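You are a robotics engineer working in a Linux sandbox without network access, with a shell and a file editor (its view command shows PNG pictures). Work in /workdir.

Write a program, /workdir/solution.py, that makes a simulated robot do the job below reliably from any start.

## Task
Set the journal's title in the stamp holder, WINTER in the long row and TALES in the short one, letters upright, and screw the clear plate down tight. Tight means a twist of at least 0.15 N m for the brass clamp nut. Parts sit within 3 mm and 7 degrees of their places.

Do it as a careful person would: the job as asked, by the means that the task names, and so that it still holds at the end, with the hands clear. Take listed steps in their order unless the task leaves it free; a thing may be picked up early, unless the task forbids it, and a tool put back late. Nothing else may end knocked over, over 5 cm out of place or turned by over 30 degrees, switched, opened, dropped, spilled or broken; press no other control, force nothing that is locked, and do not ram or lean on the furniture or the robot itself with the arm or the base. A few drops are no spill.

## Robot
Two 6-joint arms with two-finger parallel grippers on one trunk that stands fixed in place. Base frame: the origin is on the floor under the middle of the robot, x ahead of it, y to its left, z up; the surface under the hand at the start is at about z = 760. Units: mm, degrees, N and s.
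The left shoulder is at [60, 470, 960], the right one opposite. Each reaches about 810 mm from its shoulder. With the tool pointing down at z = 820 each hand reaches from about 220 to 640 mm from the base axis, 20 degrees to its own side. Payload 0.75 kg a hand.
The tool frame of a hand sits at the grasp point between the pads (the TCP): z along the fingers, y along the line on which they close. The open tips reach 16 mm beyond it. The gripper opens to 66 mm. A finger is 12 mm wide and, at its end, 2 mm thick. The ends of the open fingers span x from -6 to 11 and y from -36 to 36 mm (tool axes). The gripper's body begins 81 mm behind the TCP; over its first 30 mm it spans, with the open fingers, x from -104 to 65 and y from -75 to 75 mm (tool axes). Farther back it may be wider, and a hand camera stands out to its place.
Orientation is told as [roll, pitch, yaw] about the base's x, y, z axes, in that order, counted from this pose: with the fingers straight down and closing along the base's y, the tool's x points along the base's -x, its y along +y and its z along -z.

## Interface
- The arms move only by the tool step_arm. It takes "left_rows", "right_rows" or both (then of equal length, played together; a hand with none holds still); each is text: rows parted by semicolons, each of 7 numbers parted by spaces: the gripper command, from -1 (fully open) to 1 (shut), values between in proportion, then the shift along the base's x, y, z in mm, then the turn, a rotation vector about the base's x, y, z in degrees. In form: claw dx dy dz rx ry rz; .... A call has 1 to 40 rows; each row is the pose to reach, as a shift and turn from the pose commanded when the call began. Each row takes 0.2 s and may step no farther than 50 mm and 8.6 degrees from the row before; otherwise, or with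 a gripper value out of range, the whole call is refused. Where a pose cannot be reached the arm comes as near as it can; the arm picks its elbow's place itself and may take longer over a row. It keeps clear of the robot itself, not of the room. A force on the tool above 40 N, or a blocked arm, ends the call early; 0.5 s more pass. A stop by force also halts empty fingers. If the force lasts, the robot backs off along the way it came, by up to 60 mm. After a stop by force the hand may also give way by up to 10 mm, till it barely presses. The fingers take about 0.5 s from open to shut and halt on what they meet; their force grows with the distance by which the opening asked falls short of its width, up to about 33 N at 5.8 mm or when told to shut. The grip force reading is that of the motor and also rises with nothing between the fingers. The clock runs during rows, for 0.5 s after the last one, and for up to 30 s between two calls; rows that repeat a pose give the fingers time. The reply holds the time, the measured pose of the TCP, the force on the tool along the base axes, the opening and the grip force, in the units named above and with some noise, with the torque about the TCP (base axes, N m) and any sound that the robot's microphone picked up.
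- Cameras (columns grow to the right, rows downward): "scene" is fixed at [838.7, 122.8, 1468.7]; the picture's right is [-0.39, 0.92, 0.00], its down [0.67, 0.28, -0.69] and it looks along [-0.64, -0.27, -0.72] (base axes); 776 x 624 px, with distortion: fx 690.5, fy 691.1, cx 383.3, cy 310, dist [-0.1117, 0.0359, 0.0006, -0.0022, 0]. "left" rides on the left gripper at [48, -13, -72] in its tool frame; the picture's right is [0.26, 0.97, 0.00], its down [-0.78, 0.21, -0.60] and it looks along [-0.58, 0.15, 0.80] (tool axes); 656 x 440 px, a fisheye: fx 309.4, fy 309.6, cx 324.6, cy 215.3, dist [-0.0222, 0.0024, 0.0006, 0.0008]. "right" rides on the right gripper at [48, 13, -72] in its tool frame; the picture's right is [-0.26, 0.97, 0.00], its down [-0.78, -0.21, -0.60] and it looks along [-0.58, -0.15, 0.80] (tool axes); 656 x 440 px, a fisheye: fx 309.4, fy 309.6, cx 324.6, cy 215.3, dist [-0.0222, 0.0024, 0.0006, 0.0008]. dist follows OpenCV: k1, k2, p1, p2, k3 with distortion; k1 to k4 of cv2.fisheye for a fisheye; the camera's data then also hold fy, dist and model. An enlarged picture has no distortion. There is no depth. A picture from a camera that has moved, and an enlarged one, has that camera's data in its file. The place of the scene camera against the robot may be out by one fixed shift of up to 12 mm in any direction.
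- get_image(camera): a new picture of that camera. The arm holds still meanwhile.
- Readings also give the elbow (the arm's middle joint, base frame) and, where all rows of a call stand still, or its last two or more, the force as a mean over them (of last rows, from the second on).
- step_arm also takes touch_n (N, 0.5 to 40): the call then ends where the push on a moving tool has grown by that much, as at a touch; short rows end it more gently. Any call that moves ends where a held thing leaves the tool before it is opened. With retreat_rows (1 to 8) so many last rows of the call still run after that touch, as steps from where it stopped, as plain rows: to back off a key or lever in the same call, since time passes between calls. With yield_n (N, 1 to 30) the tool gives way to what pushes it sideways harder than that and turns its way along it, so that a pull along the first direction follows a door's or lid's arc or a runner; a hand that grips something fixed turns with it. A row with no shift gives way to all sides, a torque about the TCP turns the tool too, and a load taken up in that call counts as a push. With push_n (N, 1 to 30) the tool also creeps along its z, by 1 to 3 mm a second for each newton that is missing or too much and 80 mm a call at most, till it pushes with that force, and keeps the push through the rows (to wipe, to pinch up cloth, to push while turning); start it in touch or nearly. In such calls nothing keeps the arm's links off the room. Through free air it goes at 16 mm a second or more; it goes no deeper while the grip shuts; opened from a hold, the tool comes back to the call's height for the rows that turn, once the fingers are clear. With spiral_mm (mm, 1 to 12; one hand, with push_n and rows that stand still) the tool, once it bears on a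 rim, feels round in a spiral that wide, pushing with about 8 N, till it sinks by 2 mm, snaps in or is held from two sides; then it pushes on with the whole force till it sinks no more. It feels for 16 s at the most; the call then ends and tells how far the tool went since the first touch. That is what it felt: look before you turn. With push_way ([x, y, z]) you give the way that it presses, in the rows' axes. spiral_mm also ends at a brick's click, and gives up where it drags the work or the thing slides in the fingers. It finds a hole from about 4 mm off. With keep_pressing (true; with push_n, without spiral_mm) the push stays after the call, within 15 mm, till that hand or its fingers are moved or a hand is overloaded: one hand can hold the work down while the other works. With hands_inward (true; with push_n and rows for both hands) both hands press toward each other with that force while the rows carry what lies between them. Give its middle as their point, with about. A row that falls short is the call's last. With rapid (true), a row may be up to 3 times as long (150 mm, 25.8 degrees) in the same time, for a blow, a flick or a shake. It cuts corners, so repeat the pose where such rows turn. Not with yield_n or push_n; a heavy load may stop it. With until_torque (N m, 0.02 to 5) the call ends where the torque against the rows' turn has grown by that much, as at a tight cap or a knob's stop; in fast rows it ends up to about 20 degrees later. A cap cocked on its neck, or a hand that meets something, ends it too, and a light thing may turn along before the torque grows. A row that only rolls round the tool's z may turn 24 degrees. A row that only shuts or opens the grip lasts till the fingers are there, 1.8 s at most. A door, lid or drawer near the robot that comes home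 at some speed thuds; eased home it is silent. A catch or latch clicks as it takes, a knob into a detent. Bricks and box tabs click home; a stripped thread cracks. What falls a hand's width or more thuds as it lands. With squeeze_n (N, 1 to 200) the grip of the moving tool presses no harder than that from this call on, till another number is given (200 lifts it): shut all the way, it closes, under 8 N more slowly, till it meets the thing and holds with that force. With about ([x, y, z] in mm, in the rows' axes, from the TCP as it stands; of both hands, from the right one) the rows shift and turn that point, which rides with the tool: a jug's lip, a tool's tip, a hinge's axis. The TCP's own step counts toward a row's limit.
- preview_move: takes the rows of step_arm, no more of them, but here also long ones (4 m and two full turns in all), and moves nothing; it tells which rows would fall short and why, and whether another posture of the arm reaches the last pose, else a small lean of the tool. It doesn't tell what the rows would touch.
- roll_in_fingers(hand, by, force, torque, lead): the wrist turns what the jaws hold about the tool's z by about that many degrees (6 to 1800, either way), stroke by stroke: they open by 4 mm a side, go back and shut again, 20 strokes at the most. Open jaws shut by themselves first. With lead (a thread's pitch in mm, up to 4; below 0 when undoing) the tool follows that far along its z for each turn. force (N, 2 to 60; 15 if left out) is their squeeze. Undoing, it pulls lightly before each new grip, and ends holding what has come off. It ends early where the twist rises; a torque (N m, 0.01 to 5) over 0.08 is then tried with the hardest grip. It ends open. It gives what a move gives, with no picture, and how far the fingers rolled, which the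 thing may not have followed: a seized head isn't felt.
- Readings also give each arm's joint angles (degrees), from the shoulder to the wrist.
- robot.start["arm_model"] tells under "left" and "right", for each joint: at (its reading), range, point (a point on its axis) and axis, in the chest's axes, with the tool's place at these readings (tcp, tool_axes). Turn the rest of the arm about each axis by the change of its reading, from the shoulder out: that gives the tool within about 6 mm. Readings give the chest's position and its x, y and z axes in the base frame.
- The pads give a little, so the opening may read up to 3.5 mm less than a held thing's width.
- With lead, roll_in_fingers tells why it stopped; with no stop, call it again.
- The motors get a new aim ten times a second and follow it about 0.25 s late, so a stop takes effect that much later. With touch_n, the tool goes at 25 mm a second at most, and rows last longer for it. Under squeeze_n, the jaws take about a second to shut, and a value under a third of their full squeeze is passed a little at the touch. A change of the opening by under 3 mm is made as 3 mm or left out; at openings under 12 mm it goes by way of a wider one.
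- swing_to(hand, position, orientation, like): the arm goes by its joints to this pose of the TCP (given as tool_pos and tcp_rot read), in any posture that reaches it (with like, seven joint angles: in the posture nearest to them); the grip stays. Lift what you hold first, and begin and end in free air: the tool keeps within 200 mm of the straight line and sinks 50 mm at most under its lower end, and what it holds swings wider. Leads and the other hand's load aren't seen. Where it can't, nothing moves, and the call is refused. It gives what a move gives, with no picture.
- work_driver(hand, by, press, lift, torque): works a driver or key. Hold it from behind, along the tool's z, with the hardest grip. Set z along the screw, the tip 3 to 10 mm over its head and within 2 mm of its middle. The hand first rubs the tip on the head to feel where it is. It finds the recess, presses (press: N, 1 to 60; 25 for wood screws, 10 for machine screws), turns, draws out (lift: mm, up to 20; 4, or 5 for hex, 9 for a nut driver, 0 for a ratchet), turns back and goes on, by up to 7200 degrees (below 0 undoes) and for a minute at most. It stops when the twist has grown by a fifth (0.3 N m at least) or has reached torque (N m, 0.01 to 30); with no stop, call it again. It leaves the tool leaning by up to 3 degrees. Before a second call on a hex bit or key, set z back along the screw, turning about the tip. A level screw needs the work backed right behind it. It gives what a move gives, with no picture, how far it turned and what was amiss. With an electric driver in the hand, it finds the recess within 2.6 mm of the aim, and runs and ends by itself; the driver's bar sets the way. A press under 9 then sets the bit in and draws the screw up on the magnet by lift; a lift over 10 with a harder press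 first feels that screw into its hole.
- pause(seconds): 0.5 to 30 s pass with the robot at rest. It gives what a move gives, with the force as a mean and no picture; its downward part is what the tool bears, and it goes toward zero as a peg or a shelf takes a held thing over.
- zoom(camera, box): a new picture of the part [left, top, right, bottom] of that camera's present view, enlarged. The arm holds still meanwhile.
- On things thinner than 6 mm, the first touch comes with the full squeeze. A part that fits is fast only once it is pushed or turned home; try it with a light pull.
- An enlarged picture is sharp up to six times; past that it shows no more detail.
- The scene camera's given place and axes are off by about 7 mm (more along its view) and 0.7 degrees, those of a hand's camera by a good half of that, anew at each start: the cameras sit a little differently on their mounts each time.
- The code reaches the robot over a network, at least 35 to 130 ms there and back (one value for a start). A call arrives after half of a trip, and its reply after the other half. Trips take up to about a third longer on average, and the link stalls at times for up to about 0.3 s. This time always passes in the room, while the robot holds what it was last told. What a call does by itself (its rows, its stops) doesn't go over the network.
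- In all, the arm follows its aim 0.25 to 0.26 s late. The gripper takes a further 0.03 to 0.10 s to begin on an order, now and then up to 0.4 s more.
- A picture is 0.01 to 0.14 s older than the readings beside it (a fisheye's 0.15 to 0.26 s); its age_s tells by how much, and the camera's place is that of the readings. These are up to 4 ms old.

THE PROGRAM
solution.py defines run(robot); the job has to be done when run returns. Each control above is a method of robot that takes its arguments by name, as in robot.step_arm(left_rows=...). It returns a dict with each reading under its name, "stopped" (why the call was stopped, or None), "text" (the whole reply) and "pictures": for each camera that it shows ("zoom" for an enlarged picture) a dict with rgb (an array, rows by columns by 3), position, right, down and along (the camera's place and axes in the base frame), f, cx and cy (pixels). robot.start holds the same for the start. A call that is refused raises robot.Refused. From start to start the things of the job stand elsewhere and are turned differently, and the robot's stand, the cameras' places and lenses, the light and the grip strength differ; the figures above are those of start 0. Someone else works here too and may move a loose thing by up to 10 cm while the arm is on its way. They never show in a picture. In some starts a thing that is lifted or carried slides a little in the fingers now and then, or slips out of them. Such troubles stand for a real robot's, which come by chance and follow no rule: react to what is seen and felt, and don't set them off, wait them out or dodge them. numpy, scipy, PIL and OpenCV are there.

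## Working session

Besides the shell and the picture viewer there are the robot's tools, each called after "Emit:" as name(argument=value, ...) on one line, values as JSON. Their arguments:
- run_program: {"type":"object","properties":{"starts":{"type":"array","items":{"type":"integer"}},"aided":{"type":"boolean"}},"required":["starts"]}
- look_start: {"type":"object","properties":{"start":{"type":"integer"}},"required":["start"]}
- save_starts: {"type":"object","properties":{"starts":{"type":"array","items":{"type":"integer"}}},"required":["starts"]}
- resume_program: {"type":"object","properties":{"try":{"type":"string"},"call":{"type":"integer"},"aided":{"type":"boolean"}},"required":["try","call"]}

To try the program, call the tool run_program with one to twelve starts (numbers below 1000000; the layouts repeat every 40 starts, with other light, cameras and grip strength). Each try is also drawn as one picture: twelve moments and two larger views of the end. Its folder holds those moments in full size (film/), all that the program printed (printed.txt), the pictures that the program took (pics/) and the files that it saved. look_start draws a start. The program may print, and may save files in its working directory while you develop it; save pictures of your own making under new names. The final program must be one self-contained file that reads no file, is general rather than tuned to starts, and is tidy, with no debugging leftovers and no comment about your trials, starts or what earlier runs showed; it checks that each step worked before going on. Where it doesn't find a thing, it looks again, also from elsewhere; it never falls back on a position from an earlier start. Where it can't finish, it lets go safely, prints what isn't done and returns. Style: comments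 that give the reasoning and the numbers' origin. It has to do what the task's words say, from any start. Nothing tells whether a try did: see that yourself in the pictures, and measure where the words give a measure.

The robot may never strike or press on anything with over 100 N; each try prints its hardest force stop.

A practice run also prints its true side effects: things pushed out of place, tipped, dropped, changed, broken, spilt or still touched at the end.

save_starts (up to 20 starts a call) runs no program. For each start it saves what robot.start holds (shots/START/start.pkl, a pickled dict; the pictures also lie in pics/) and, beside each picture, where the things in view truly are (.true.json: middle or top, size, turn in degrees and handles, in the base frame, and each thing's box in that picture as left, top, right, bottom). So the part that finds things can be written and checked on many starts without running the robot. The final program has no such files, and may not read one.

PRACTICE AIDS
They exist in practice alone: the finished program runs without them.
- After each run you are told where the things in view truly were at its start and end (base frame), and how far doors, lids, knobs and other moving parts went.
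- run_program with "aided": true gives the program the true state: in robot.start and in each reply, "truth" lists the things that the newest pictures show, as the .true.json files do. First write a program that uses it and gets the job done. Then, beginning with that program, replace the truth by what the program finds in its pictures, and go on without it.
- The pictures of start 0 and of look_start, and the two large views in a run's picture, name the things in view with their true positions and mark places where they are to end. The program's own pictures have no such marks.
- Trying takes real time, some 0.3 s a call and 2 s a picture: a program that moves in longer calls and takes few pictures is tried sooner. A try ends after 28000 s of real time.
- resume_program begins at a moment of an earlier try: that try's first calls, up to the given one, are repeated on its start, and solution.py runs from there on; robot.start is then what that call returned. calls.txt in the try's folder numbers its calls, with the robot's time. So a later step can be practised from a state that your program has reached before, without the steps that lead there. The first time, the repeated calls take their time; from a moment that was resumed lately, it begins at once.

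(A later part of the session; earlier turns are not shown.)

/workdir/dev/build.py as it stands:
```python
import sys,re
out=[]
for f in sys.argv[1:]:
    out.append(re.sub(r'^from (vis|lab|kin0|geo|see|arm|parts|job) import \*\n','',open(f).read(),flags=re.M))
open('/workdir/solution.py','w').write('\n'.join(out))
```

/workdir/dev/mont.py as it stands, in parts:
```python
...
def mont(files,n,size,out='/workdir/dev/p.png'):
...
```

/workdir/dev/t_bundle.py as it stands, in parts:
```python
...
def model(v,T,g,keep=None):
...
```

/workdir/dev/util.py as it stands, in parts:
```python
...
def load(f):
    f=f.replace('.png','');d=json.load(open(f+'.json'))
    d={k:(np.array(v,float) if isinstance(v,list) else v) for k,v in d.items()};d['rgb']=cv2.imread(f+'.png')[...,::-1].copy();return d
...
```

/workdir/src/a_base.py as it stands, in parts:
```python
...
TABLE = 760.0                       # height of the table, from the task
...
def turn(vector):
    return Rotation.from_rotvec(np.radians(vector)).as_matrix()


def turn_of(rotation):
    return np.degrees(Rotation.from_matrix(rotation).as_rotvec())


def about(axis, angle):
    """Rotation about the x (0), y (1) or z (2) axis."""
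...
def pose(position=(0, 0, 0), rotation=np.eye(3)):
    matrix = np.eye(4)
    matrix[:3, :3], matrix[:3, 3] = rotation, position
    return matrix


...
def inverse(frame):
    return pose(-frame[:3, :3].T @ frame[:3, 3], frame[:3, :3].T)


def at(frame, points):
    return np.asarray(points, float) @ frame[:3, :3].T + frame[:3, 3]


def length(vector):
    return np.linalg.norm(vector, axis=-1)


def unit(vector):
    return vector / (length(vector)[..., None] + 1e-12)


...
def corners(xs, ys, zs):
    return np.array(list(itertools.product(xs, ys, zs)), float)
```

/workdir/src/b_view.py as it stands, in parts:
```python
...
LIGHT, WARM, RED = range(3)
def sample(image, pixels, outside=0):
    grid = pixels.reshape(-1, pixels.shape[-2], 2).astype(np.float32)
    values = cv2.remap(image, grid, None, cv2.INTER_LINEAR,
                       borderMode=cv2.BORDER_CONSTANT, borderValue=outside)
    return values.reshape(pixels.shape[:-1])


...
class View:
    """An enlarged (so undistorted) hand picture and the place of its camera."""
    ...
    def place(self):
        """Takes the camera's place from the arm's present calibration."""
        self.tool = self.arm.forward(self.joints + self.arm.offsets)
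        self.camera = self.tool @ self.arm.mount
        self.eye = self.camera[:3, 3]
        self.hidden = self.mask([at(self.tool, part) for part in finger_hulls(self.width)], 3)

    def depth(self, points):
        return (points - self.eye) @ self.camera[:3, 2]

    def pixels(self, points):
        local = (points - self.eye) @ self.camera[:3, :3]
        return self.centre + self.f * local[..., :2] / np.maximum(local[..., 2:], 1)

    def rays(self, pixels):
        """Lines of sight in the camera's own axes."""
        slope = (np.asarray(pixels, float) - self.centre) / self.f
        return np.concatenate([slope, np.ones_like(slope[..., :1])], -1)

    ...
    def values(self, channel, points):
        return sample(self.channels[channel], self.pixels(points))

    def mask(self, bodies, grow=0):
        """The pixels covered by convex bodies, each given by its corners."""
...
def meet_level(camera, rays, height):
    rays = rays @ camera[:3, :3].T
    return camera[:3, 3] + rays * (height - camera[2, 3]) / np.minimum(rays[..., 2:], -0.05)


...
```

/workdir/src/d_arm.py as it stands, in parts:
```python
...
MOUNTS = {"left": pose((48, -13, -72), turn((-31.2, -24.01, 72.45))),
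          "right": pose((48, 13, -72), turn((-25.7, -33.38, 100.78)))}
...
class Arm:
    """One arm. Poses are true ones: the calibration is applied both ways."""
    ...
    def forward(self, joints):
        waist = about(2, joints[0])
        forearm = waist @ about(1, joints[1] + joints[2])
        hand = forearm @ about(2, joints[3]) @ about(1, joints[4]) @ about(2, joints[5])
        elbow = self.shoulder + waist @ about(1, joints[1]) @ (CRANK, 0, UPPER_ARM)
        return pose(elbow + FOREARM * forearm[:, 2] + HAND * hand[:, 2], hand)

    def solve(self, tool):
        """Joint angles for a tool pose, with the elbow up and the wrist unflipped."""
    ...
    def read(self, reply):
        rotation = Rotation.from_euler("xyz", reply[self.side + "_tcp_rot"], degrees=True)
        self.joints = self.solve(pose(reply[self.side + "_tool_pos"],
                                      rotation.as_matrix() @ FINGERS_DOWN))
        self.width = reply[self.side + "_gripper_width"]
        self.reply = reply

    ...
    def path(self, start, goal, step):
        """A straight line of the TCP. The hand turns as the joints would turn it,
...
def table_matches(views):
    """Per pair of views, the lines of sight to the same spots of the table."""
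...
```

Emit:
run_program(starts=[0,3,10,11,28,30], aided=true)

```text
start 0: the program ran to its end; ended at 299 s after 182 calls; force stops 0; side effects: none; picture: runs/010_start0/film.png
truly, at the start (base frame, mm): letter a stamp middle [446.0, 147.0, 781.0], turned -137.0 degrees; letter e stamp middle [487.0, 72.0, 781.0], turned 144.0 degrees; letter e stamp middle [416.0, 51.0, 787.0], turned -90.0 degrees; letter i stamp middle [370.0, 153.0, 787.0], turned -90.0 degrees; letter l stamp middle [448.0, 89.0, 767.0], turned 92.0 degrees; letter n stamp middle [370.0, 119.0, 787.0], turned -85.0 degrees; letter r stamp middle [324.0, 153.0, 787.0], turned -90.0 degrees; letter s stamp middle [324.0, 119.0, 787.0], turned -90.0 degrees; letter t stamp middle [324.0, 85.0, 787.0], turned -90.0 degrees; letter t stamp middle [324.0, 51.0, 787.0], turned -90.0 degrees; letter w stamp middle [324.0, 17.0, 787.0], turned -90.0 degrees; clear clamp plate middle [406.0, -358.0, 779.0], turned -86.0 degrees; brass clamp nut middle [325.0, -346.0, 775.0], turned -117.0 degrees; brass clamp nut middle [338.0, -418.0, 775.0], turned -139.0 degrees; letter p stamp middle [370.0, 17.0, 787.0], turned -90.0 degrees; stamp holder middle [440.0, -140.0, 793.0], turned -90.0 degrees
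truly, at the end (base frame, mm): letter a stamp middle [446.0, 147.0, 781.0], turned -137.0 degrees; letter e stamp middle [487.0, 72.0, 781.0], turned 144.0 degrees; letter e stamp middle [416.0, 51.0, 787.0], turned -90.0 degrees; letter i stamp middle [370.0, 153.0, 787.0], turned -90.0 degrees; letter l stamp middle [448.0, 89.0, 767.0], turned 92.0 degrees; letter n stamp middle [370.0, 119.0, 787.0], turned -85.0 degrees; letter r stamp middle [324.0, 153.0, 787.0], turned -90.0 degrees; letter s stamp middle [324.0, 119.0, 787.0], turned -90.0 degrees; letter t stamp middle [324.0, 85.0, 787.0], turned -90.0 degrees; letter t stamp middle [324.0, 51.0, 787.0], turned -90.0 degrees; letter w stamp middle [324.0, 17.0, 787.0], turned -90.0 degrees; clear clamp plate middle [406.0, -358.0, 779.0], turned -86.0 degrees; brass clamp nut middle [325.0, -346.0, 775.0], turned -117.0 degrees; brass clamp nut middle [338.0, -418.0, 775.0], turned -139.0 degrees; stamp holder middle [440.0, -140.0, 793.0], turned -90.0 degrees; letter h stamp middle [416.0, 17.0, 787.0], turned -90.0 degrees
truly, parts that move: journal cover turns from 0 (shut) to 192 (open) degrees: -0 at the start, -0 to -0 on the way, -0 at the end

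start 3: the program ran to its end; ended at 312 s after 194 calls; force stops 0; side effects: none; picture: runs/010_start3/film.png
truly, at the start (base frame, mm): letter a stamp middle [416.0, 53.0, 787.0], turned -90.0 degrees; letter e stamp middle [416.0, -15.0, 787.0], turned -90.0 degrees; letter e stamp middle [467.0, 56.0, 767.0], turned -72.0 degrees; letter i stamp middle [370.0, 53.0, 787.0], turned -90.0 degrees; letter l stamp middle [457.0, -39.0, 781.0], turned 142.0 degrees; letter n stamp middle [498.0, -48.0, 781.0], turned 28.0 degrees; letter r stamp middle [324.0, 53.0, 787.0], turned -90.0 degrees; letter s stamp middle [324.0, 19.0, 787.0], turned -90.0 degrees; letter t stamp middle [446.0, 3.0, 781.0], turned 20.0 degrees; letter t stamp middle [324.0, -49.0, 787.0], turned -90.0 degrees; letter w stamp middle [264.0, -38.0, 767.0], turned -144.0 degrees; clear clamp plate middle [380.0, -477.0, 779.0], turned -93.0 degrees; brass clamp nut middle [315.0, -439.0, 775.0], turned -93.0 degrees; brass clamp nut middle [475.0, -519.0, 767.0], turned 1.0 degrees; letter d stamp middle [416.0, 19.0, 787.0], turned -90.0 degrees; letter o stamp middle [370.0, -49.0, 787.0], turned -90.0 degrees
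truly, at the end (base frame, mm): letter a stamp middle [416.0, 53.0, 787.0], turned -90.0 degrees; letter e stamp middle [416.0, -15.0, 787.0], turned -90.0 degrees; letter e stamp middle [467.0, 56.0, 767.0], turned -72.0 degrees; letter i stamp middle [370.0, 53.0, 787.0], turned -90.0 degrees; letter l stamp middle [457.0, -39.0, 781.0], turned 142.0 degrees; letter n stamp middle [498.0, -48.0, 781.0], turned 28.0 degrees; letter r stamp middle [324.0, 53.0, 787.0], turned -90.0 degrees; letter s stamp middle [324.0, 19.0, 787.0], turned -90.0 degrees; letter t stamp middle [446.0, 3.0, 781.0], turned 20.0 degrees; letter t stamp middle [324.0, -49.0, 787.0], turned -90.0 degrees; letter w stamp middle [264.0, -38.0, 767.0], turned -144.0 degrees; clear clamp plate middle [380.0, -477.0, 779.0], turned -93.0 degrees; brass clamp nut middle [475.0, -519.0, 767.0], turned 1.0 degrees; letter h stamp middle [416.0, -83.0, 787.0], turned -90.0 degrees; letter p stamp middle [370.0, -83.0, 787.0], turned -90.0 degrees; stamp holder middle [440.0, -240.0, 793.0], turned -90.0 degrees

start 10: the program ran to its end; ended at 309 s after 194 calls; force stops 0; side effects: none; picture: runs/010_start10/film.png
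truly, at the start (base frame, mm): letter a stamp middle [406.0, 156.0, 787.0], turned -91.0 degrees; letter e stamp middle [405.0, 88.0, 787.0], turned -91.0 degrees; letter e stamp middle [493.0, 61.0, 781.0], turned -24.0 degrees; letter i stamp middle [360.0, 156.0, 787.0], turned -91.0 degrees; letter l stamp middle [360.0, 122.0, 787.0], turned -91.0 degrees; letter n stamp middle [450.0, 116.0, 781.0], turned 8.0 degrees; letter r stamp middle [453.0, 61.0, 767.0], turned -4.0 degrees; letter s stamp middle [314.0, 123.0, 787.0], turned -91.0 degrees; letter t stamp middle [481.0, 160.0, 781.0], turned -88.0 degrees; letter t stamp middle [313.0, 55.0, 787.0], turned -91.0 degrees; letter w stamp middle [312.0, 21.0, 787.0], turned -91.0 degrees; clear clamp plate middle [380.0, -351.0, 779.0], turned -90.0 degrees; brass clamp nut middle [309.0, -428.0, 775.0], turned 22.0 degrees; brass clamp nut middle [457.0, -386.0, 767.0], turned -23.0 degrees; letter o stamp middle [359.0, 54.0, 787.0], turned -91.0 degrees; letter d stamp middle [406.0, 122.0, 787.0], turned -91.0 degrees
truly, at the end (base frame, mm): letter a stamp middle [406.0, 156.0, 787.0], turned -91.0 degrees; letter e stamp middle [405.0, 88.0, 787.0], turned -91.0 degrees; letter e stamp middle [493.0, 61.0, 781.0], turned -24.0 degrees; letter i stamp middle [360.0, 156.0, 787.0], turned -91.0 degrees; letter l stamp middle [360.0, 122.0, 787.0], turned -91.0 degrees; letter n stamp middle [450.0, 116.0, 781.0], turned 8.0 degrees; letter r stamp middle [453.0, 61.0, 767.0], turned -4.0 degrees; letter s stamp middle [314.0, 123.0, 787.0], turned -91.0 degrees; letter t stamp middle [481.0, 160.0, 781.0], turned -88.0 degrees; letter t stamp middle [313.0, 55.0, 787.0], turned -91.0 degrees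; letter w stamp middle [312.0, 21.0, 787.0], turned -91.0 degrees; clear clamp plate middle [380.0, -351.0, 779.0], turned -90.0 degrees; brass clamp nut middle [309.0, -428.0, 775.0], turned 22.0 degrees; brass clamp nut middle [457.0, -386.0, 767.0], turned -23.0 degrees; stamp holder middle [440.0, -140.0, 793.0], turned -90.0 degrees; letter h stamp middle [404.0, 20.0, 787.0], turned -91.0 degrees
truly, parts that move: journal cover turns from 0 (shut) to 192 (open) degrees: -0 at the start, -0 to -0 on the way, -0 at the end

start 11: the program ran to its end; ended at 304 s after 193 calls; force stops 0; side effects: none; picture: runs/010_start11/film.png
truly, at the start (base frame, mm): letter a stamp middle [416.0, 153.0, 787.0], turned -90.0 degrees; letter e stamp middle [449.0, 102.0, 781.0], turned -132.0 degrees; letter e stamp middle [476.0, 57.0, 781.0], turned 51.0 degrees; letter i stamp middle [370.0, 153.0, 787.0], turned -90.0 degrees; letter l stamp middle [370.0, 119.0, 787.0], turned -90.0 degrees; letter n stamp middle [370.0, 85.0, 787.0], turned -90.0 degrees; letter r stamp middle [324.0, 153.0, 787.0], turned -90.0 degrees; letter s stamp middle [324.0, 119.0, 787.0], turned -90.0 degrees; letter t stamp middle [324.0, 85.0, 787.0], turned -90.0 degrees; letter t stamp middle [324.0, 51.0, 787.0], turned -90.0 degrees; letter w stamp middle [324.0, 17.0, 787.0], turned -90.0 degrees; clear clamp plate middle [363.0, -375.0, 779.0], turned -69.0 degrees; brass clamp nut middle [466.0, -342.0, 767.0], turned 75.0 degrees; brass clamp nut middle [474.0, -422.0, 767.0], turned -31.0 degrees; letter o stamp middle [370.0, 51.0, 787.0], turned -90.0 degrees; letter p stamp middle [370.0, 17.0, 787.0], turned -90.0 degrees
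truly, at the end (base frame, mm): letter a stamp middle [416.0, 153.0, 787.0], turned -90.0 degrees; letter e stamp middle [449.0, 102.0, 781.0], turned -132.0 degrees; letter e stamp middle [476.0, 57.0, 781.0], turned 51.0 degrees; letter i stamp middle [370.0, 153.0, 787.0], turned -90.0 degrees; letter l stamp middle [370.0, 119.0, 787.0], turned -90.0 degrees; letter n stamp middle [370.0, 85.0, 787.0], turned -90.0 degrees; letter r stamp middle [324.0, 153.0, 787.0], turned -90.0 degrees; letter s stamp middle [324.0, 119.0, 787.0], turned -90.0 degrees; letter t stamp middle [324.0, 85.0, 787.0], turned -90.0 degrees; letter t stamp middle [324.0, 51.0, 787.0], turned -90.0 degrees; letter w stamp middle [324.0, 17.0, 787.0], turned -90.0 degrees; clear clamp plate middle [363.0, -375.0, 779.0], turned -69.0 degrees; brass clamp nut middle [466.0, -342.0, 767.0], turned 75.0 degrees; brass clamp nut middle [474.0, -422.0, 767.0], turned -31.0 degrees; stamp holder middle [440.0, -140.0, 793.0], turned -90.0 degrees; letter h stamp middle [416.0, 17.0, 787.0], turned -90.0 degrees
truly, parts that move: journal cover turns from 0 (shut) to 192 (open) degrees: -0 at the start, -0 to -0 on the way, -0 at the end

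start 28: the program ran to its end; ended at 317 s after 201 calls; force stops 0; side effects: none; picture: runs/010_start28/film.png
truly, at the start (base frame, mm): letter a stamp middle [516.0, 153.0, 787.0], turned -90.0 degrees; letter e stamp middle [547.0, 152.0, 781.0], turned 3.0 degrees; letter e stamp middle [594.0, 59.0, 781.0], turned -58.0 degrees; letter i stamp middle [470.0, 153.0, 787.0], turned -90.0 degrees; letter l stamp middle [470.0, 119.0, 787.0], turned -90.0 degrees; letter n stamp middle [556.0, 65.0, 781.0], turned 66.0 degrees; letter r stamp middle [424.0, 153.0, 787.0], turned -90.0 degrees; letter s stamp middle [424.0, 119.0, 787.0], turned -90.0 degrees; letter t stamp middle [424.0, 85.0, 787.0], turned -90.0 degrees; letter t stamp middle [424.0, 51.0, 787.0], turned -90.0 degrees; letter w stamp middle [424.0, 17.0, 787.0], turned -90.0 degrees; clear clamp plate middle [472.0, -368.0, 779.0], turned -90.0 degrees; brass clamp nut middle [404.0, -451.0, 775.0], turned 137.0 degrees; brass clamp nut middle [547.0, -408.0, 767.0], turned 116.0 degrees; letter o stamp middle [470.0, 51.0, 787.0], turned -90.0 degrees; letter stand middle [470.0, 85.0, 768.0], turned -90.0 degrees
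truly, at the end (base frame, mm): letter a stamp middle [516.0, 153.0, 787.0], turned -90.0 degrees; letter e stamp middle [547.0, 152.0, 781.0], turned 3.0 degrees; letter e stamp middle [594.0, 59.0, 781.0], turned -58.0 degrees; letter i stamp middle [470.0, 153.0, 787.0], turned -90.0 degrees; letter l stamp middle [470.0, 119.0, 787.0], turned -90.0 degrees; letter n stamp middle [556.0, 65.0, 781.0], turned 66.0 degrees; letter r stamp middle [424.0, 153.0, 787.0], turned -90.0 degrees; letter s stamp middle [424.0, 119.0, 787.0], turned -90.0 degrees; letter t stamp middle [424.0, 85.0, 787.0], turned -90.0 degrees; letter t stamp middle [424.0, 51.0, 787.0], turned -90.0 degrees; letter w stamp middle [424.0, 17.0, 787.0], turned -90.0 degrees; clear clamp plate middle [472.0, -368.0, 779.0], turned -90.0 degrees; brass clamp nut middle [404.0, -451.0, 775.0], turned 137.0 degrees; brass clamp nut middle [547.0, -408.0, 767.0], turned 116.0 degrees; stamp holder middle [540.0, -140.0, 793.0], turned -90.0 degrees; letter p stamp middle [470.0, 17.0, 787.0], turned -90.0 degrees
truly, parts that move: journal cover turns from 0 (shut) to 192 (open) degrees: -0 at the start, -0 to -0 on the way, -0 at the end

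start 30: the program ran to its end; ended at 303 s after 194 calls; force stops 0; side effects: none; picture: runs/010_start30/film.png
truly, at the start (base frame, mm): letter a stamp middle [401.0, 161.0, 787.0], turned -78.0 degrees; letter e stamp middle [448.0, 158.0, 781.0], turned -94.0 degrees; letter e stamp middle [422.0, 61.0, 787.0], turned -78.0 degrees; letter i stamp middle [356.0, 152.0, 787.0], turned -78.0 degrees; letter l stamp middle [363.0, 118.0, 787.0], turned -78.0 degrees; letter n stamp middle [464.0, 104.0, 767.0], turned -39.0 degrees; letter r stamp middle [457.0, 53.0, 781.0], turned 7.0 degrees; letter s stamp middle [311.0, 142.0, 787.0], turned 19.0 degrees; letter t stamp middle [325.0, 75.0, 787.0], turned -78.0 degrees; letter t stamp middle [332.0, 42.0, 787.0], turned -78.0 degrees; letter w stamp middle [299.0, -3.0, 781.0], turned -84.0 degrees; clear clamp plate middle [379.0, -380.0, 779.0], turned -94.0 degrees; brass clamp nut middle [446.0, -418.0, 767.0], turned 157.0 degrees; brass clamp nut middle [309.0, -371.0, 775.0], turned -87.0 degrees; stamp holder middle [440.0, -140.0, 793.0], turned -90.0 degrees; letter p stamp middle [384.0, 18.0, 787.0], turned -78.0 degrees
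truly, at the end (base frame, mm): letter a stamp middle [401.0, 161.0, 787.0], turned -78.0 degrees; letter e stamp middle [448.0, 158.0, 781.0], turned -94.0 degrees; letter e stamp middle [422.0, 61.0, 787.0], turned -78.0 degrees; letter i stamp middle [356.0, 152.0, 787.0], turned -78.0 degrees; letter l stamp middle [363.0, 118.0, 787.0], turned -78.0 degrees; letter n stamp middle [464.0, 104.0, 767.0], turned -39.0 degrees; letter r stamp middle [457.0, 53.0, 781.0], turned 7.0 degrees; letter s stamp middle [311.0, 142.0, 787.0], turned 19.0 degrees; letter t stamp middle [325.0, 75.0, 787.0], turned -78.0 degrees; letter t stamp middle [332.0, 42.0, 787.0], turned -78.0 degrees; letter w stamp middle [299.0, -3.0, 781.0], turned -84.0 degrees; clear clamp plate middle [379.0, -380.0, 779.0], turned -94.0 degrees; brass clamp nut middle [446.0, -418.0, 767.0], turned 157.0 degrees; brass clamp nut middle [309.0, -371.0, 775.0], turned -87.0 degrees; stamp holder middle [440.0, -140.0, 793.0], turned -90.0 degrees; letter p stamp middle [384.0, 18.0, 787.0], turned -78.0 degrees
truly, parts that move: journal cover turns from 0 (shut) to 192 (open) degrees: -0 at the start, -0 to -0 on the way, -0 at the end
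```

```bash
cd /workdir/dev
cat > lib.py <<'E'
import glob,pickle,json,sys,time
for _f in sorted(glob.glob('/workdir/src/*.py')): exec(compile(open(_f).read(),_f,'exec'))
sys.path.insert(0,'/workdir/dev');from mont import mont
np.set_printoptions(precision=2,suppress=True,linewidth=200)
class Fake: pass
def load_run(d,only=None):
    D=pickle.load(open(glob.glob(f'/workdir/runs/{d}')[0]+'/log.pkl','rb'));r=Fake();r.start=D['start'];A={s:Arm(r,s) for s in('left','right')};V=[]
    for s in A: A[s].offsets,A[s].mount=D['cal'][s]
    for i,p in enumerate(D['views']):
        if only and not only(i,p): continue
        if 'rgb' not in p: p=dict(p,rgb=cv2.imdecode(p['png'],1))
        a=A[p['side']];a.joints,a.width=p['joints'],p['width'];v=View(p,a);v.tag=p['tag'];v.extra=p.get('extra');v.index=i;V.append(v)
    return D,A,V
def bgr(v,g=1): return np.ascontiguousarray((255*(v.rgb[...,::-1]/255)**g).astype(np.uint8))
def dots(im,v,P,col=(0,255,0),s=1,r=1):
    for p in v.pixels(np.asarray(P,float).reshape(-1,3)): cv2.circle(im,tuple(np.clip(((p+.5)*s-.5)*8,-1e5,1e5).round().astype(int).tolist()),int(8*r),col,-1,16,3)
    return im
def truth(s):
    S=pickle.load(open(f'/workdir/shots/{s%40}/start.pkl','rb'));T={}
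    for c in('scene','left','right'):
        for t in json.load(open(f'/workdir/shots/{s%40}/pics/000_{c}.true.json'))['things']: T[t['name'],tuple(t['centre'])]=t
    return list(T.values())
E
python3 - <<'E'
from lib import *
E={0:[],.6:[]}
for s in(0,3,10,11,28,30):
    D,A,V=load_run(f'010_start{s}',lambda i,p:s==0);c=D['log'][0];print(s,'%.2f'%c[1],c[2][[0,1,3,4,5,6,8,12,13,15,16,17,18,20]],len(c[3]),sum(m[2] for m in c[3]),'%.1fs'%c[4],A['right'].offsets,(inverse(MOUNTS['right'])@A['right'].mount)[:3,3])
    for e in D['log'][1:]: E[e[1]].append(np.r_[e[2],e[3],np.ravel(e[4])])
    if s==0: mont([bgr(v) for v in V],7,220)
for k,e in E.items(): e=np.array(e);print(k,'t',e[:,0].mean(),e[:,0].max(),'rms',np.sqrt((e[:,1:]**2).mean(0)).reshape(-1,3).tolist().__repr__()[:0],np.sqrt((e[:,1:]**2).mean(0)),'mean',e[:,1:].mean(0),'max',abs(e[:,1:]).max(0))
print([(t['name'],t['size']) for t in truth(28) if 'stamp' not in t['name']])
E
```

```text
0 0.24 [0.01 0.02 0.02 0.02 1.12 0.99 0.09 0.02 0.05 0.02 0.02 0.79 0.73 0.29] 32 1134 5.9s [-1.03  0.19  0.08  3.55 -0.71  0.88] [ 0.99  3.58 -6.18]
3 0.33 [0.01 0.02 0.01 0.02 0.82 0.76 0.07 0.02 0.03 0.02 0.03 1.06 0.95 0.19] 34 1115 6.2s [-1.06 -0.46  0.1   1.23  0.97 -4.59] [-1.54 -1.57  1.86]
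10 0.24 [0.02 0.03 0.02 0.03 0.93 0.94 0.18 0.03 0.05 0.02 0.02 0.79 0.81 0.31] 28 882 6.0s [-0.72  0.02  0.06  0.29  0.89 -1.32] [-1.5  -3.86 -6.89]
11 0.29 [0.01 0.02 0.02 0.03 0.79 0.67 0.11 0.02 0.06 0.03 0.03 0.85 0.74 0.37] 29 1014 6.5s [-0.73 -0.16 -0.54  2.15  0.49 -0.81] [4.3  0.53 3.77]
28 0.43 [0.01 0.02 0.02 0.03 0.8  0.73 0.06 0.02 0.06 0.02 0.02 0.81 0.7  0.39] 37 1234 6.2s [ 0.44 -0.64  0.04  0.17 -1.84  2.98] [ 3.42 -0.13  5.97]
30 0.24 [0.01 0.02 0.02 0.03 0.82 0.78 0.11 0.02 0.06 0.03 0.02 0.95 0.88 0.36] 25 885 5.6s [ 0.35 -0.13  0.23 -2.17  1.03  3.08] [ 0.65 -2.34 -0.17]
0 t 8.447222222222221 18.399999999999977 rms  [0.91 0.88 1.16 0.4  0.35 3.34 0.88 0.81 1.11 0.78 0.65 1.18 0.57 0.52 0.67] mean [ 0.4   0.06  0.32 -0.01  0.01 -0.94  0.09  0.11 -0.09  0.06 -0.06 -0.28  0.11  0.    0.05] max [2.55 2.02 2.45 1.16 1.48 7.38 2.33 1.79 4.44 2.59 1.59 3.97 1.35 1.07 2.26]
0.6 t 8.0 14.799999999999983 rms  [0.74 0.76 1.01 0.38 0.4  2.95 0.82 0.72 0.68 0.68 0.58 0.79 0.65 0.68 0.64] mean [ 0.09  0.14  0.47 -0.13 -0.12 -1.28 -0.09 -0.04 -0.07 -0.04 -0.02 -0.13 -0.14 -0.12  0.06] max [1.52 1.59 2.35 1.19 1.26 6.44 2.38 1.83 1.98 1.32 1.63 1.98 1.61 1.6  1.21]
[('clear clamp plate', [180.0, 54.0, 6.0]), ('brass clamp nut', [24.0, 23.0, 14.0]), ('brass clamp nut', [24.0, 23.0, 14.0]), ('letter stand', [176.0, 132.0, 16.0])]
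```

View /workdir/dev/p.png

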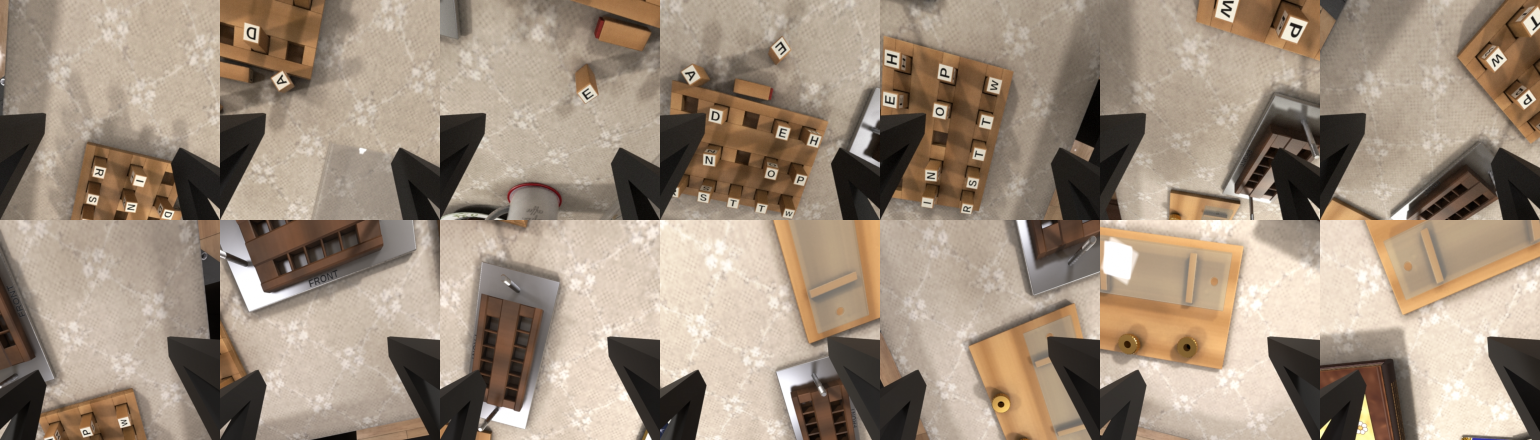

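```bash
cd /workdir/src; cat >> b_view.py <<'E'


# An edge model is a table of sample points on an object. Its columns: the point,
# the edge's direction, the side on which the channel is higher (zeros: either
# side), the channel.

def edge(start, end, higher, channel, step=1.5, trim=1.0):
    start, end = np.asarray(start, float), np.asarray(end, float)
    span, along = length(end - start), unit(end - start)
    count = int(max(0, span - 2 * trim) / step) + 1
    stations = np.linspace(trim, span - trim, count) if count > 1 else np.array([span / 2])
    return np.c_[start + stations[:, None] * along, np.tile(np.r_[along, higher, channel], (count, 1))]


def outline(view, frame, body, channel, sign=1, step=1.5):
    """The silhouette of a convex body; sign tells if the channel is higher inside."""
    hull = cv2.convexHull(view.pixels(at(frame, body)).astype(np.float32), returnPoints=False)[:, 0]
    eye, rows = at(inverse(frame), view.eye), []
    for a, b in zip(body[hull], body[np.roll(hull, 1)]):
        inward = unit(np.cross(a - eye, b - eye))
        inward *= np.sign(inward @ (body.mean(0) - eye))
        rows.append(edge(a, b, sign * inward, channel, step, trim=min(1, length(a - b) / 2)))
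    return np.vstack(rows)


def project_edges(view, frame, edges):
    """Pixels of the sample points, and their normals toward the higher side."""
    pixels = view.pixels(at(frame, edges[:, :3]))
    along, higher = (view.pixels(at(frame, edges[:, :3] + 0.1 * edges[:, i:i + 3])) - pixels
                     for i in (3, 6))
    normals = unit(along)[:, ::-1] * (1, -1)
    return pixels, normals * np.where(np.sum(higher * normals, 1) < 0, -1, 1)[:, None]


def find_edges(view, frame, edges, reach, hidden):
    """Looks along each normal, up to reach pixels, for the step in the channel.

    Returns the steps' pixels, the normals, weights (0 where there is no step),
    and which points are in view at all.
    """
    pixels, normals = project_edges(view, frame, edges)
    shifts = np.arange(-reach - 2, reach + 3)
    across = pixels[:, None] + normals[:, None] * shifts[:, None]
    profiles = np.zeros(across.shape[:2], np.float32)
    for channel in np.unique(edges[:, 9]).astype(int):
        rows = edges[:, 9] == channel
        beside = 1.5 * normals[rows, None, ::-1] * (1, -1)
        values = sum(sample(view.channels[channel], across[rows] + k * beside) for k in (-1, 0, 1)) / 3
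        profiles[rows] = values / (values.mean(1, keepdims=True) + 1) if channel == LIGHT else values
    slopes = profiles[:, 2:] - profiles[:, :-2]
    slopes = np.where(edges[:, 6:9].any(1)[:, None], slopes, abs(slopes))
    blind = cv2.dilate(sample(hidden, across, 1), np.ones((1, 5), np.uint8))[:, 2:-2] > 0
    before, middle, after = slopes[:, :-2], slopes[:, 1:-1], slopes[:, 2:]
    # 0.04 is about three times the grain's share in a slope.
    peaks = (middle >= before) & (middle > after) & (middle > 0.04) & ~blind
    merit = peaks * np.sqrt(abs(middle)) * np.exp(-0.7 * (shifts[2:-2] / reach) ** 2)
    best = np.arange(len(edges)), merit.argmax(1)
    a, b, c = before[best], middle[best], after[best]
    shift = best[1] - reach + peaks[best] * 0.5 * (a - c) / np.minimum(a - 2 * b + c, -1e-6)
    seen = ~blind[:, reach] & (view.depth(at(frame, edges[:, :3])) > 15)
    return pixels + normals * shift[:, None], normals, seen * peaks[best] * np.clip(b / 0.16, 0, 1), seen


def fit(views, frame, model, slack, reaches, covers=()):
    """Moves a pose till the model's edges lie on those in the views.

    model(view, pose) gives the edges, slack how far each of the three shifts and
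    three turns (object axes) may be expected to go, reaches the search ranges in
    mm, one per round, and covers any bodies that hide part of the object.
    Returns the pose, the share of edge points that fit, and their number.
    """
    start, stiffness = frame, 1 / np.square(slack)
    hiddens = [view.hidden | view.mask(covers, 2) for view in views]
    for reach in reaches:
        sightings = []
        for view, hidden in zip(views, hiddens):
            edges = model(view, frame)
            pixels = max(2, round(reach * view.f / length(frame[:3, 3] - view.eye)))
            sightings.append((view, edges[:, :3], pixels, *find_edges(view, frame, edges, pixels, hidden)))
        for iteration in range(4):
            back = inverse(frame) @ start
            matrix, pull = np.diag(stiffness), stiffness * np.r_[back[:3, 3], turn_of(back[:3, :3])]
            fitting = visible = 0
            for view, points, pixels, targets, normals, weights, seen in sightings:
                local = at(inverse(view.camera) @ frame, points)
                misses = np.sum((targets - view.pixels(at(frame, points))) * normals, 1)
                slopes = np.c_[normals, -np.sum(normals * local[:, :2], 1) / local[:, 2]]
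                slopes = slopes * view.f / local[:, 2:] @ view.camera[:3, :3].T @ frame[:3, :3]
                slopes = np.c_[slopes, np.radians(np.cross(points, slopes))]
                trust = 0.5 * weights / (1 + (misses / max(0.7, pixels / (2 + iteration))) ** 2) ** 2
                matrix, pull = matrix + slopes.T * trust @ slopes, pull + slopes.T @ (trust * misses)
                fitting, visible = fitting + np.sum((weights > 0) & (abs(misses) < 1.6)), visible + seen.sum()
            change = np.linalg.solve(matrix, pull)
            frame = frame @ pose(change[:3], turn(change[3:]))
    return frame, fitting / max(visible, 1), fitting
E
cd ../dev; cat > t_c3.py <<'E'
from lib import *
BL=np.vstack([corners((-1.54,8.41),(-.07,1.67),[16.2]),corners((-20.8,17),(6,23.5),[-30])])
def finger_edges(v):
    E=np.vstack([outline(v,v.tool,(BL+(0,v.width/2,0))*(1,s,1),LIGHT,-1,1.) for s in(1,-1)]);return E[E[:,2]>-10]
def fingers(views):
    arm=views[0].arm;m0=arm.mount;obs=None;x=np.zeros(3)
    for reach in(40,20,8,4):
        obs=[]
        for v in views:
            v.place();E=finger_edges(v);to,n,w,seen=find_edges(v,v.tool,E,reach,0*v.hidden);ok=w>.9;obs.append((E[ok,:3],v.rays(to[ok]),n[ok]))
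        P,r,n=map(np.vstack,zip(*obs))
        def res(M): Q=at(inverse(M),P);return np.sum((Q[:,:2]/Q[:,2:]-r[:,:2])*n,1)*Q[:,2]
        x=least_squares(lambda x:res(m0@pose(x)),x,loss='cauchy',f_scale=reach/30).x;arm.mount=m0@pose(x)
    return res
def loads(a,q):
    T=a.forward(q);F=about(2,q[0])@about(1,q[1]+q[2]);g=np.cross(T[:3,2],(0,0,-1));r=np.radians(q)
    return np.array([0,np.sin(r[1]+.2)+.6*np.sin(r[1]+r[2])-1.1,np.sin(r[1]+r[2])+.4*about(2,q[0])[:,1]@g-.9,F[:,2]@g,(F@about(2,q[3]))[:,1]@g,0])
spread=np.array([1.2,.5,.5,3,1.5,3,3,3,6,.4,.4,.4])
if __name__=='__main__':
 for s in(0,3,10,11,28,30):
    D,A,V=load_run(f'010_start{s}');M=table_matches(V);arms=list(A.values());FR=[]
    for a in arms:
        m=a.mount;FR.append(fingers([v for v in V if v.arm is a]));print(s,a.side,'fingers say',(inverse(m)@a.mount)[:3,3],np.median(abs(FR[-1](a.mount))).round(2))
    x0=np.r_[np.concatenate([np.r_[a.offsets,(d:=inverse(MOUNTS[a.side])@a.mount)[:3,3],turn_of(d[:3,:3])] for a in arms]),np.zeros(13)]
    Ld=[loads(v.arm,v.joints) for v in V]
    for name,sp in(('plain',[0]*13),('table',[0]*12+[2]),('sag',[1]*6+[0]*6+[2]),('scale',[0]*6+[.01]*6+[2])):
        def dis(x):
            for a,e in zip(arms,x[:24].reshape(2,12)): a.offsets,a.mount=e[:6],MOUNTS[a.side]@pose(e[6:9],turn(e[9:]))
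            y=x[24:]*sp;C=[v.arm.forward(v.joints+v.arm.offsets+y[:6]*l+y[6:12]*(v.joints-(0,30,70,0,75,0)))@v.arm.mount for v,l in zip(V,Ld)]
            return np.vstack([meet_level(C[i],a,TABLE+y[12])-meet_level(C[j],b,TABLE+y[12]) for i,j,a,b in M])[:,:2]
        r=least_squares(lambda x:np.r_[dis(x).ravel()/.3,x[:24]/np.tile(spread,2)*.5,x[24:]*.5,np.concatenate([f(a.mount)/.3 for f,a in zip(FR,arms)])],x0,loss='cauchy',max_nfev=15)
        y=r.x[24:]*sp;print('  ',name,'%.2f'%np.median(length(dis(r.x))),'cost %.0f'%r.cost,r.x[12:24],y[:6] if name=='sag' else y[6:12]*100 if name=='scale' else '','%.2f'%y[12])
E
time python3 t_c3.py
```

```text
0 left fingers say [-1.21  0.89  0.76] 0.09
0 right fingers say [ 0.17 -1.01  2.58] 0.06
   plain 0.28 cost 977 [-1.26 -0.26  0.23  3.65 -0.71  0.65  1.42  2.6  -3.72  0.19 -0.11  0.07]  0.00
   table 0.28 cost 975 [-1.25 -0.19  0.22  3.64 -0.73  0.66  1.41  2.59 -3.69  0.19 -0.11  0.07]  -0.52
   sag 0.24 cost 827 [-1.13 -0.79  0.54  3.57 -0.64  0.79  1.42  2.66 -3.68  0.23 -0.11  0.08] [ 0.    0.42 -0.13  0.26  0.24  0.  ] 2.70
   scale 0.23 cost 786 [-1.04 -0.55  0.37  3.62 -0.58  0.69  1.49  2.61 -3.67  0.2  -0.14  0.07] [-0.24  0.22 -0.25 -0.48 -0.33  0.13] 2.65
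3 left fingers say [-1.43 -0.3  -0.4 ] 0.15
3 right fingers say [-0.85  0.83 -0.85] 0.02
   plain 0.38 cost 903 [-0.97 -0.24  0.08  1.2   0.86 -5.12 -1.96 -0.09  0.77 -0.28 -0.58  0.17]  0.00
   table 0.36 cost 877 [-0.97 -0.45  0.07  1.21  0.93 -5.14 -1.95 -0.07  0.7  -0.29 -0.59  0.17]  1.60
   sag 0.32 cost 775 [-1.08  0.03 -0.14  1.28  0.89 -5.21 -1.97 -0.09  0.68 -0.3  -0.57  0.16] [ 0.   -0.23  0.02 -0.22 -0.04  0.  ] -1.00
   scale 0.30 cost 759 [-1.09 -0.13 -0.04  1.27  0.85 -5.18 -1.98 -0.07  0.68 -0.29 -0.57  0.16] [ 0.04 -0.25  0.01  0.38 -0.01 -0.06] -0.60
10 left fingers say [-0.65  0.67  0.83] 0.08
10 right fingers say [-0.15 -0.26  0.27] 0.05
   plain 0.24 cost 725 [-0.85 -0.03  0.11  0.34  0.86 -1.69 -1.15 -4.   -6.72 -0.04 -0.28  0.21]  0.00
   table 0.24 cost 723 [-0.87 -0.09  0.12  0.35  0.86 -1.7  -1.13 -3.99 -6.74 -0.04 -0.29  0.21]  0.46
   sag 0.26 cost 662 [-0.71 -0.55  0.38  0.35  1.03 -1.62 -1.07 -4.01 -6.73 -0.05 -0.32  0.22] [-0.    0.32 -0.17  0.26  0.09  0.  ] 3.19
   scale 0.23 cost 621 [-0.53 -0.39  0.36  0.38  0.98 -1.73 -1.02 -4.13 -6.72 -0.12 -0.34  0.22] [-0.38 -0.05 -0.39 -0.43 -0.18  0.08] 3.43
11 left fingers say [-0.03 -0.12 -0.86] 0.03
11 right fingers say [-0.56  0.72 -1.35] 0.04
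   plain 0.30 cost 823 [-0.58  0.03 -0.59  2.04  0.46 -0.54  3.15  1.35  2.37 -0.25  0.57  0.07]  0.00
   table 0.29 cost 820 [-0.57  0.12 -0.6   2.02  0.44 -0.53  3.13  1.35  2.38 -0.25  0.58  0.07]  -0.68
   sag 0.25 cost 645 [-0.71  0.69 -0.9   2.21  0.33 -0.77  3.23  1.34  2.4  -0.25  0.51  0.04] [-0.   -0.41  0.29 -0.26 -0.15  0.  ] -3.16
   scale 0.25 cost 657 [-0.65  0.63 -0.92  2.17  0.39 -0.68  3.23  1.33  2.39 -0.26  0.52  0.05] [-0.04 -0.37  0.1   0.29  0.09 -0.03] -2.94
28 left fingers say [-0.61 -1.33 -0.06] 0.06
28 right fingers say [ 0.08  1.   -3.99] 0.09
   plain 0.49 cost 1103 [ 0.52 -0.07 -0.11  0.22 -1.89  3.16  3.4   0.5   2.18 -0.2   0.09 -0.12]  0.00
   table 0.45 cost 1087 [ 0.5  -0.26 -0.07  0.24 -1.86  3.14  3.41  0.55  2.12 -0.18  0.09 -0.14]  1.55
   sag 0.29 cost 769 [ 0.34  0.59 -0.41  0.29 -2.12  3.1   3.49  0.89  2.1   0.03  0.04 -0.19] [-0.   -0.38 -1.18  0.16  0.87  0.  ] -3.83
   scale 0.27 cost 664 [ 0.1   0.27 -0.66  0.18 -1.72  3.32  3.33  0.87  2.11  0.02  0.13 -0.16] [ 0.62  0.56  0.76  0.01 -0.03 -0.06] -2.13
30 left fingers say [ 0.39 -0.56 -0.37] 0.08
30 right fingers say [-0.26 -0.49 -0.18] 0.07
   plain 0.26 cost 604 [ 0.37 -0.08  0.2  -2.12  1.06  2.73  0.77 -2.97 -0.41  0.03 -0.59  0.04]  0.00
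   table 0.25 cost 600 [ 0.4   0.04  0.18 -2.16  1.05  2.77  0.73 -2.98 -0.4   0.03 -0.56  0.05]  -0.86
   sag 0.19 cost 530 [ 0.34  0.44 -0.04 -2.11  1.01  2.72  0.71 -3.02 -0.42  0.01 -0.55  0.05] [-0.   -0.31  0.17 -0.13 -0.13  0.  ] -2.92
   scale 0.17 cost 519 [ 0.21  0.19  0.02 -2.12  1.1   2.79  0.72 -2.93 -0.42  0.06 -0.56  0.04] [ 0.29  0.01  0.27  0.13  0.11 -0.04] -2.12
real	1m5.480s
user	0m56.309s
sys	0m3.899s
```

```bash
cd /workdir/dev; cat > t_c4.py <<'E'
from t_c3 import *
Q0=np.array([0,30,70,0,75,0])
B={'lin':lambda a,q:[(q-Q0)/57],'h1':lambda a,q:[np.sin(np.radians(q-Q0)),np.cos(np.radians(q-Q0))-1],'h2':lambda a,q:[np.sin(np.radians(q-Q0)*2)/1.5,(np.cos(np.radians(q-Q0)*2)-1)/1.5],
 'h3':lambda a,q:[np.sin(np.radians(q-Q0)*3)/2,(np.cos(np.radians(q-Q0)*3)-1)/2],'h1+sag':lambda a,q:[np.sin(np.radians(q-Q0)),np.cos(np.radians(q-Q0))-1,loads(a,q)],
 'lin+bias':lambda a,q:[(q-Q0)/57]}
for s in(0,3,10,11,28,30):
    D,A,V=load_run(f'010_start{s}');M=table_matches(V);arms=list(A.values());FR=[fingers([v for v in V if v.arm is a]) for a in arms]
    x0=np.concatenate([np.r_[a.offsets,(d:=inverse(MOUNTS[a.side])@a.mount)[:3,3],turn_of(d[:3,:3])] for a in arms]);out=[]
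    I,J=[np.concatenate([[m[k]]*len(m[2]) for m in M]) for k in(0,1)];RA,RB=[np.vstack([m[k] for m in M]) for k in(2,3)]
    def hit(C,r): d=np.einsum('nij,nj->ni',C[:,:3,:3],r);return C[:,:2,3]+d[:,:2]*((TABLE-C[:,2,3])/d[:,2])[:,None]
    for name,b in B.items():
        Ld=[np.array(b(v.arm,v.joints)) for v in V];n=len(Ld[0])
        def dis(x):
            for a,e in zip(arms,x[:24].reshape(2,12)): a.offsets,a.mount=e[:6],MOUNTS[a.side]@pose(e[6:9],turn(e[9:]))
            y=x[30:].reshape(2,n,6)*.4;t=x[24:30].reshape(2,3)*(name=='lin+bias');C=np.array([pose(t[arms.index(v.arm)])@v.arm.forward(v.joints+v.arm.offsets+(y[arms.index(v.arm)]*l).sum(0))@v.arm.mount for v,l in zip(V,Ld)])
            return hit(C[I],RA)-hit(C[J],RB)
        r=least_squares(lambda x:np.r_[dis(x).ravel()/.3,x[:24]/np.tile(spread,2)*.5,x[24:]*.5,np.concatenate([f(a.mount)/.3 for f,a in zip(FR,arms)])],np.r_[x0,np.zeros(6+12*n)],loss='cauchy',max_nfev=12)
        out.append('%s %.2f %.0f'%(name,np.median(length(dis(r.x))),r.cost))
    print(s,' | '.join(out))
E
time python3 t_c4.py
```

```text
0 lin 0.24 801 | h1 0.19 718 | h2 0.18 691 | h3 0.15 651 | h1+sag 0.20 723 | lin+bias 0.24 784
3 lin 0.30 796 | h1 0.30 782 | h2 0.20 579 | h3 0.21 583 | h1+sag 0.30 774 | lin+bias 0.30 790
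10 lin 0.23 616 | h1 0.22 587 | h2 0.21 548 | h3 0.23 822 | h1+sag 0.22 578 | lin+bias 0.21 574
11 lin 0.21 592 | h1 0.16 493 | h2 0.16 498 | h3 0.17 504 | h1+sag 0.18 513 | lin+bias 0.18 561
28 lin 0.19 526 | h1 0.17 463 | h2 0.15 374 | h3 0.15 375 | h1+sag 0.15 415 | lin+bias 0.25 591
30 lin 0.19 501 | h1 0.14 431 | h2 0.13 420 | h3 0.14 426 | h1+sag 0.14 432 | lin+bias 0.16 471
real	1m48.285s
user	1m13.602s
sys	0m4.152s
```

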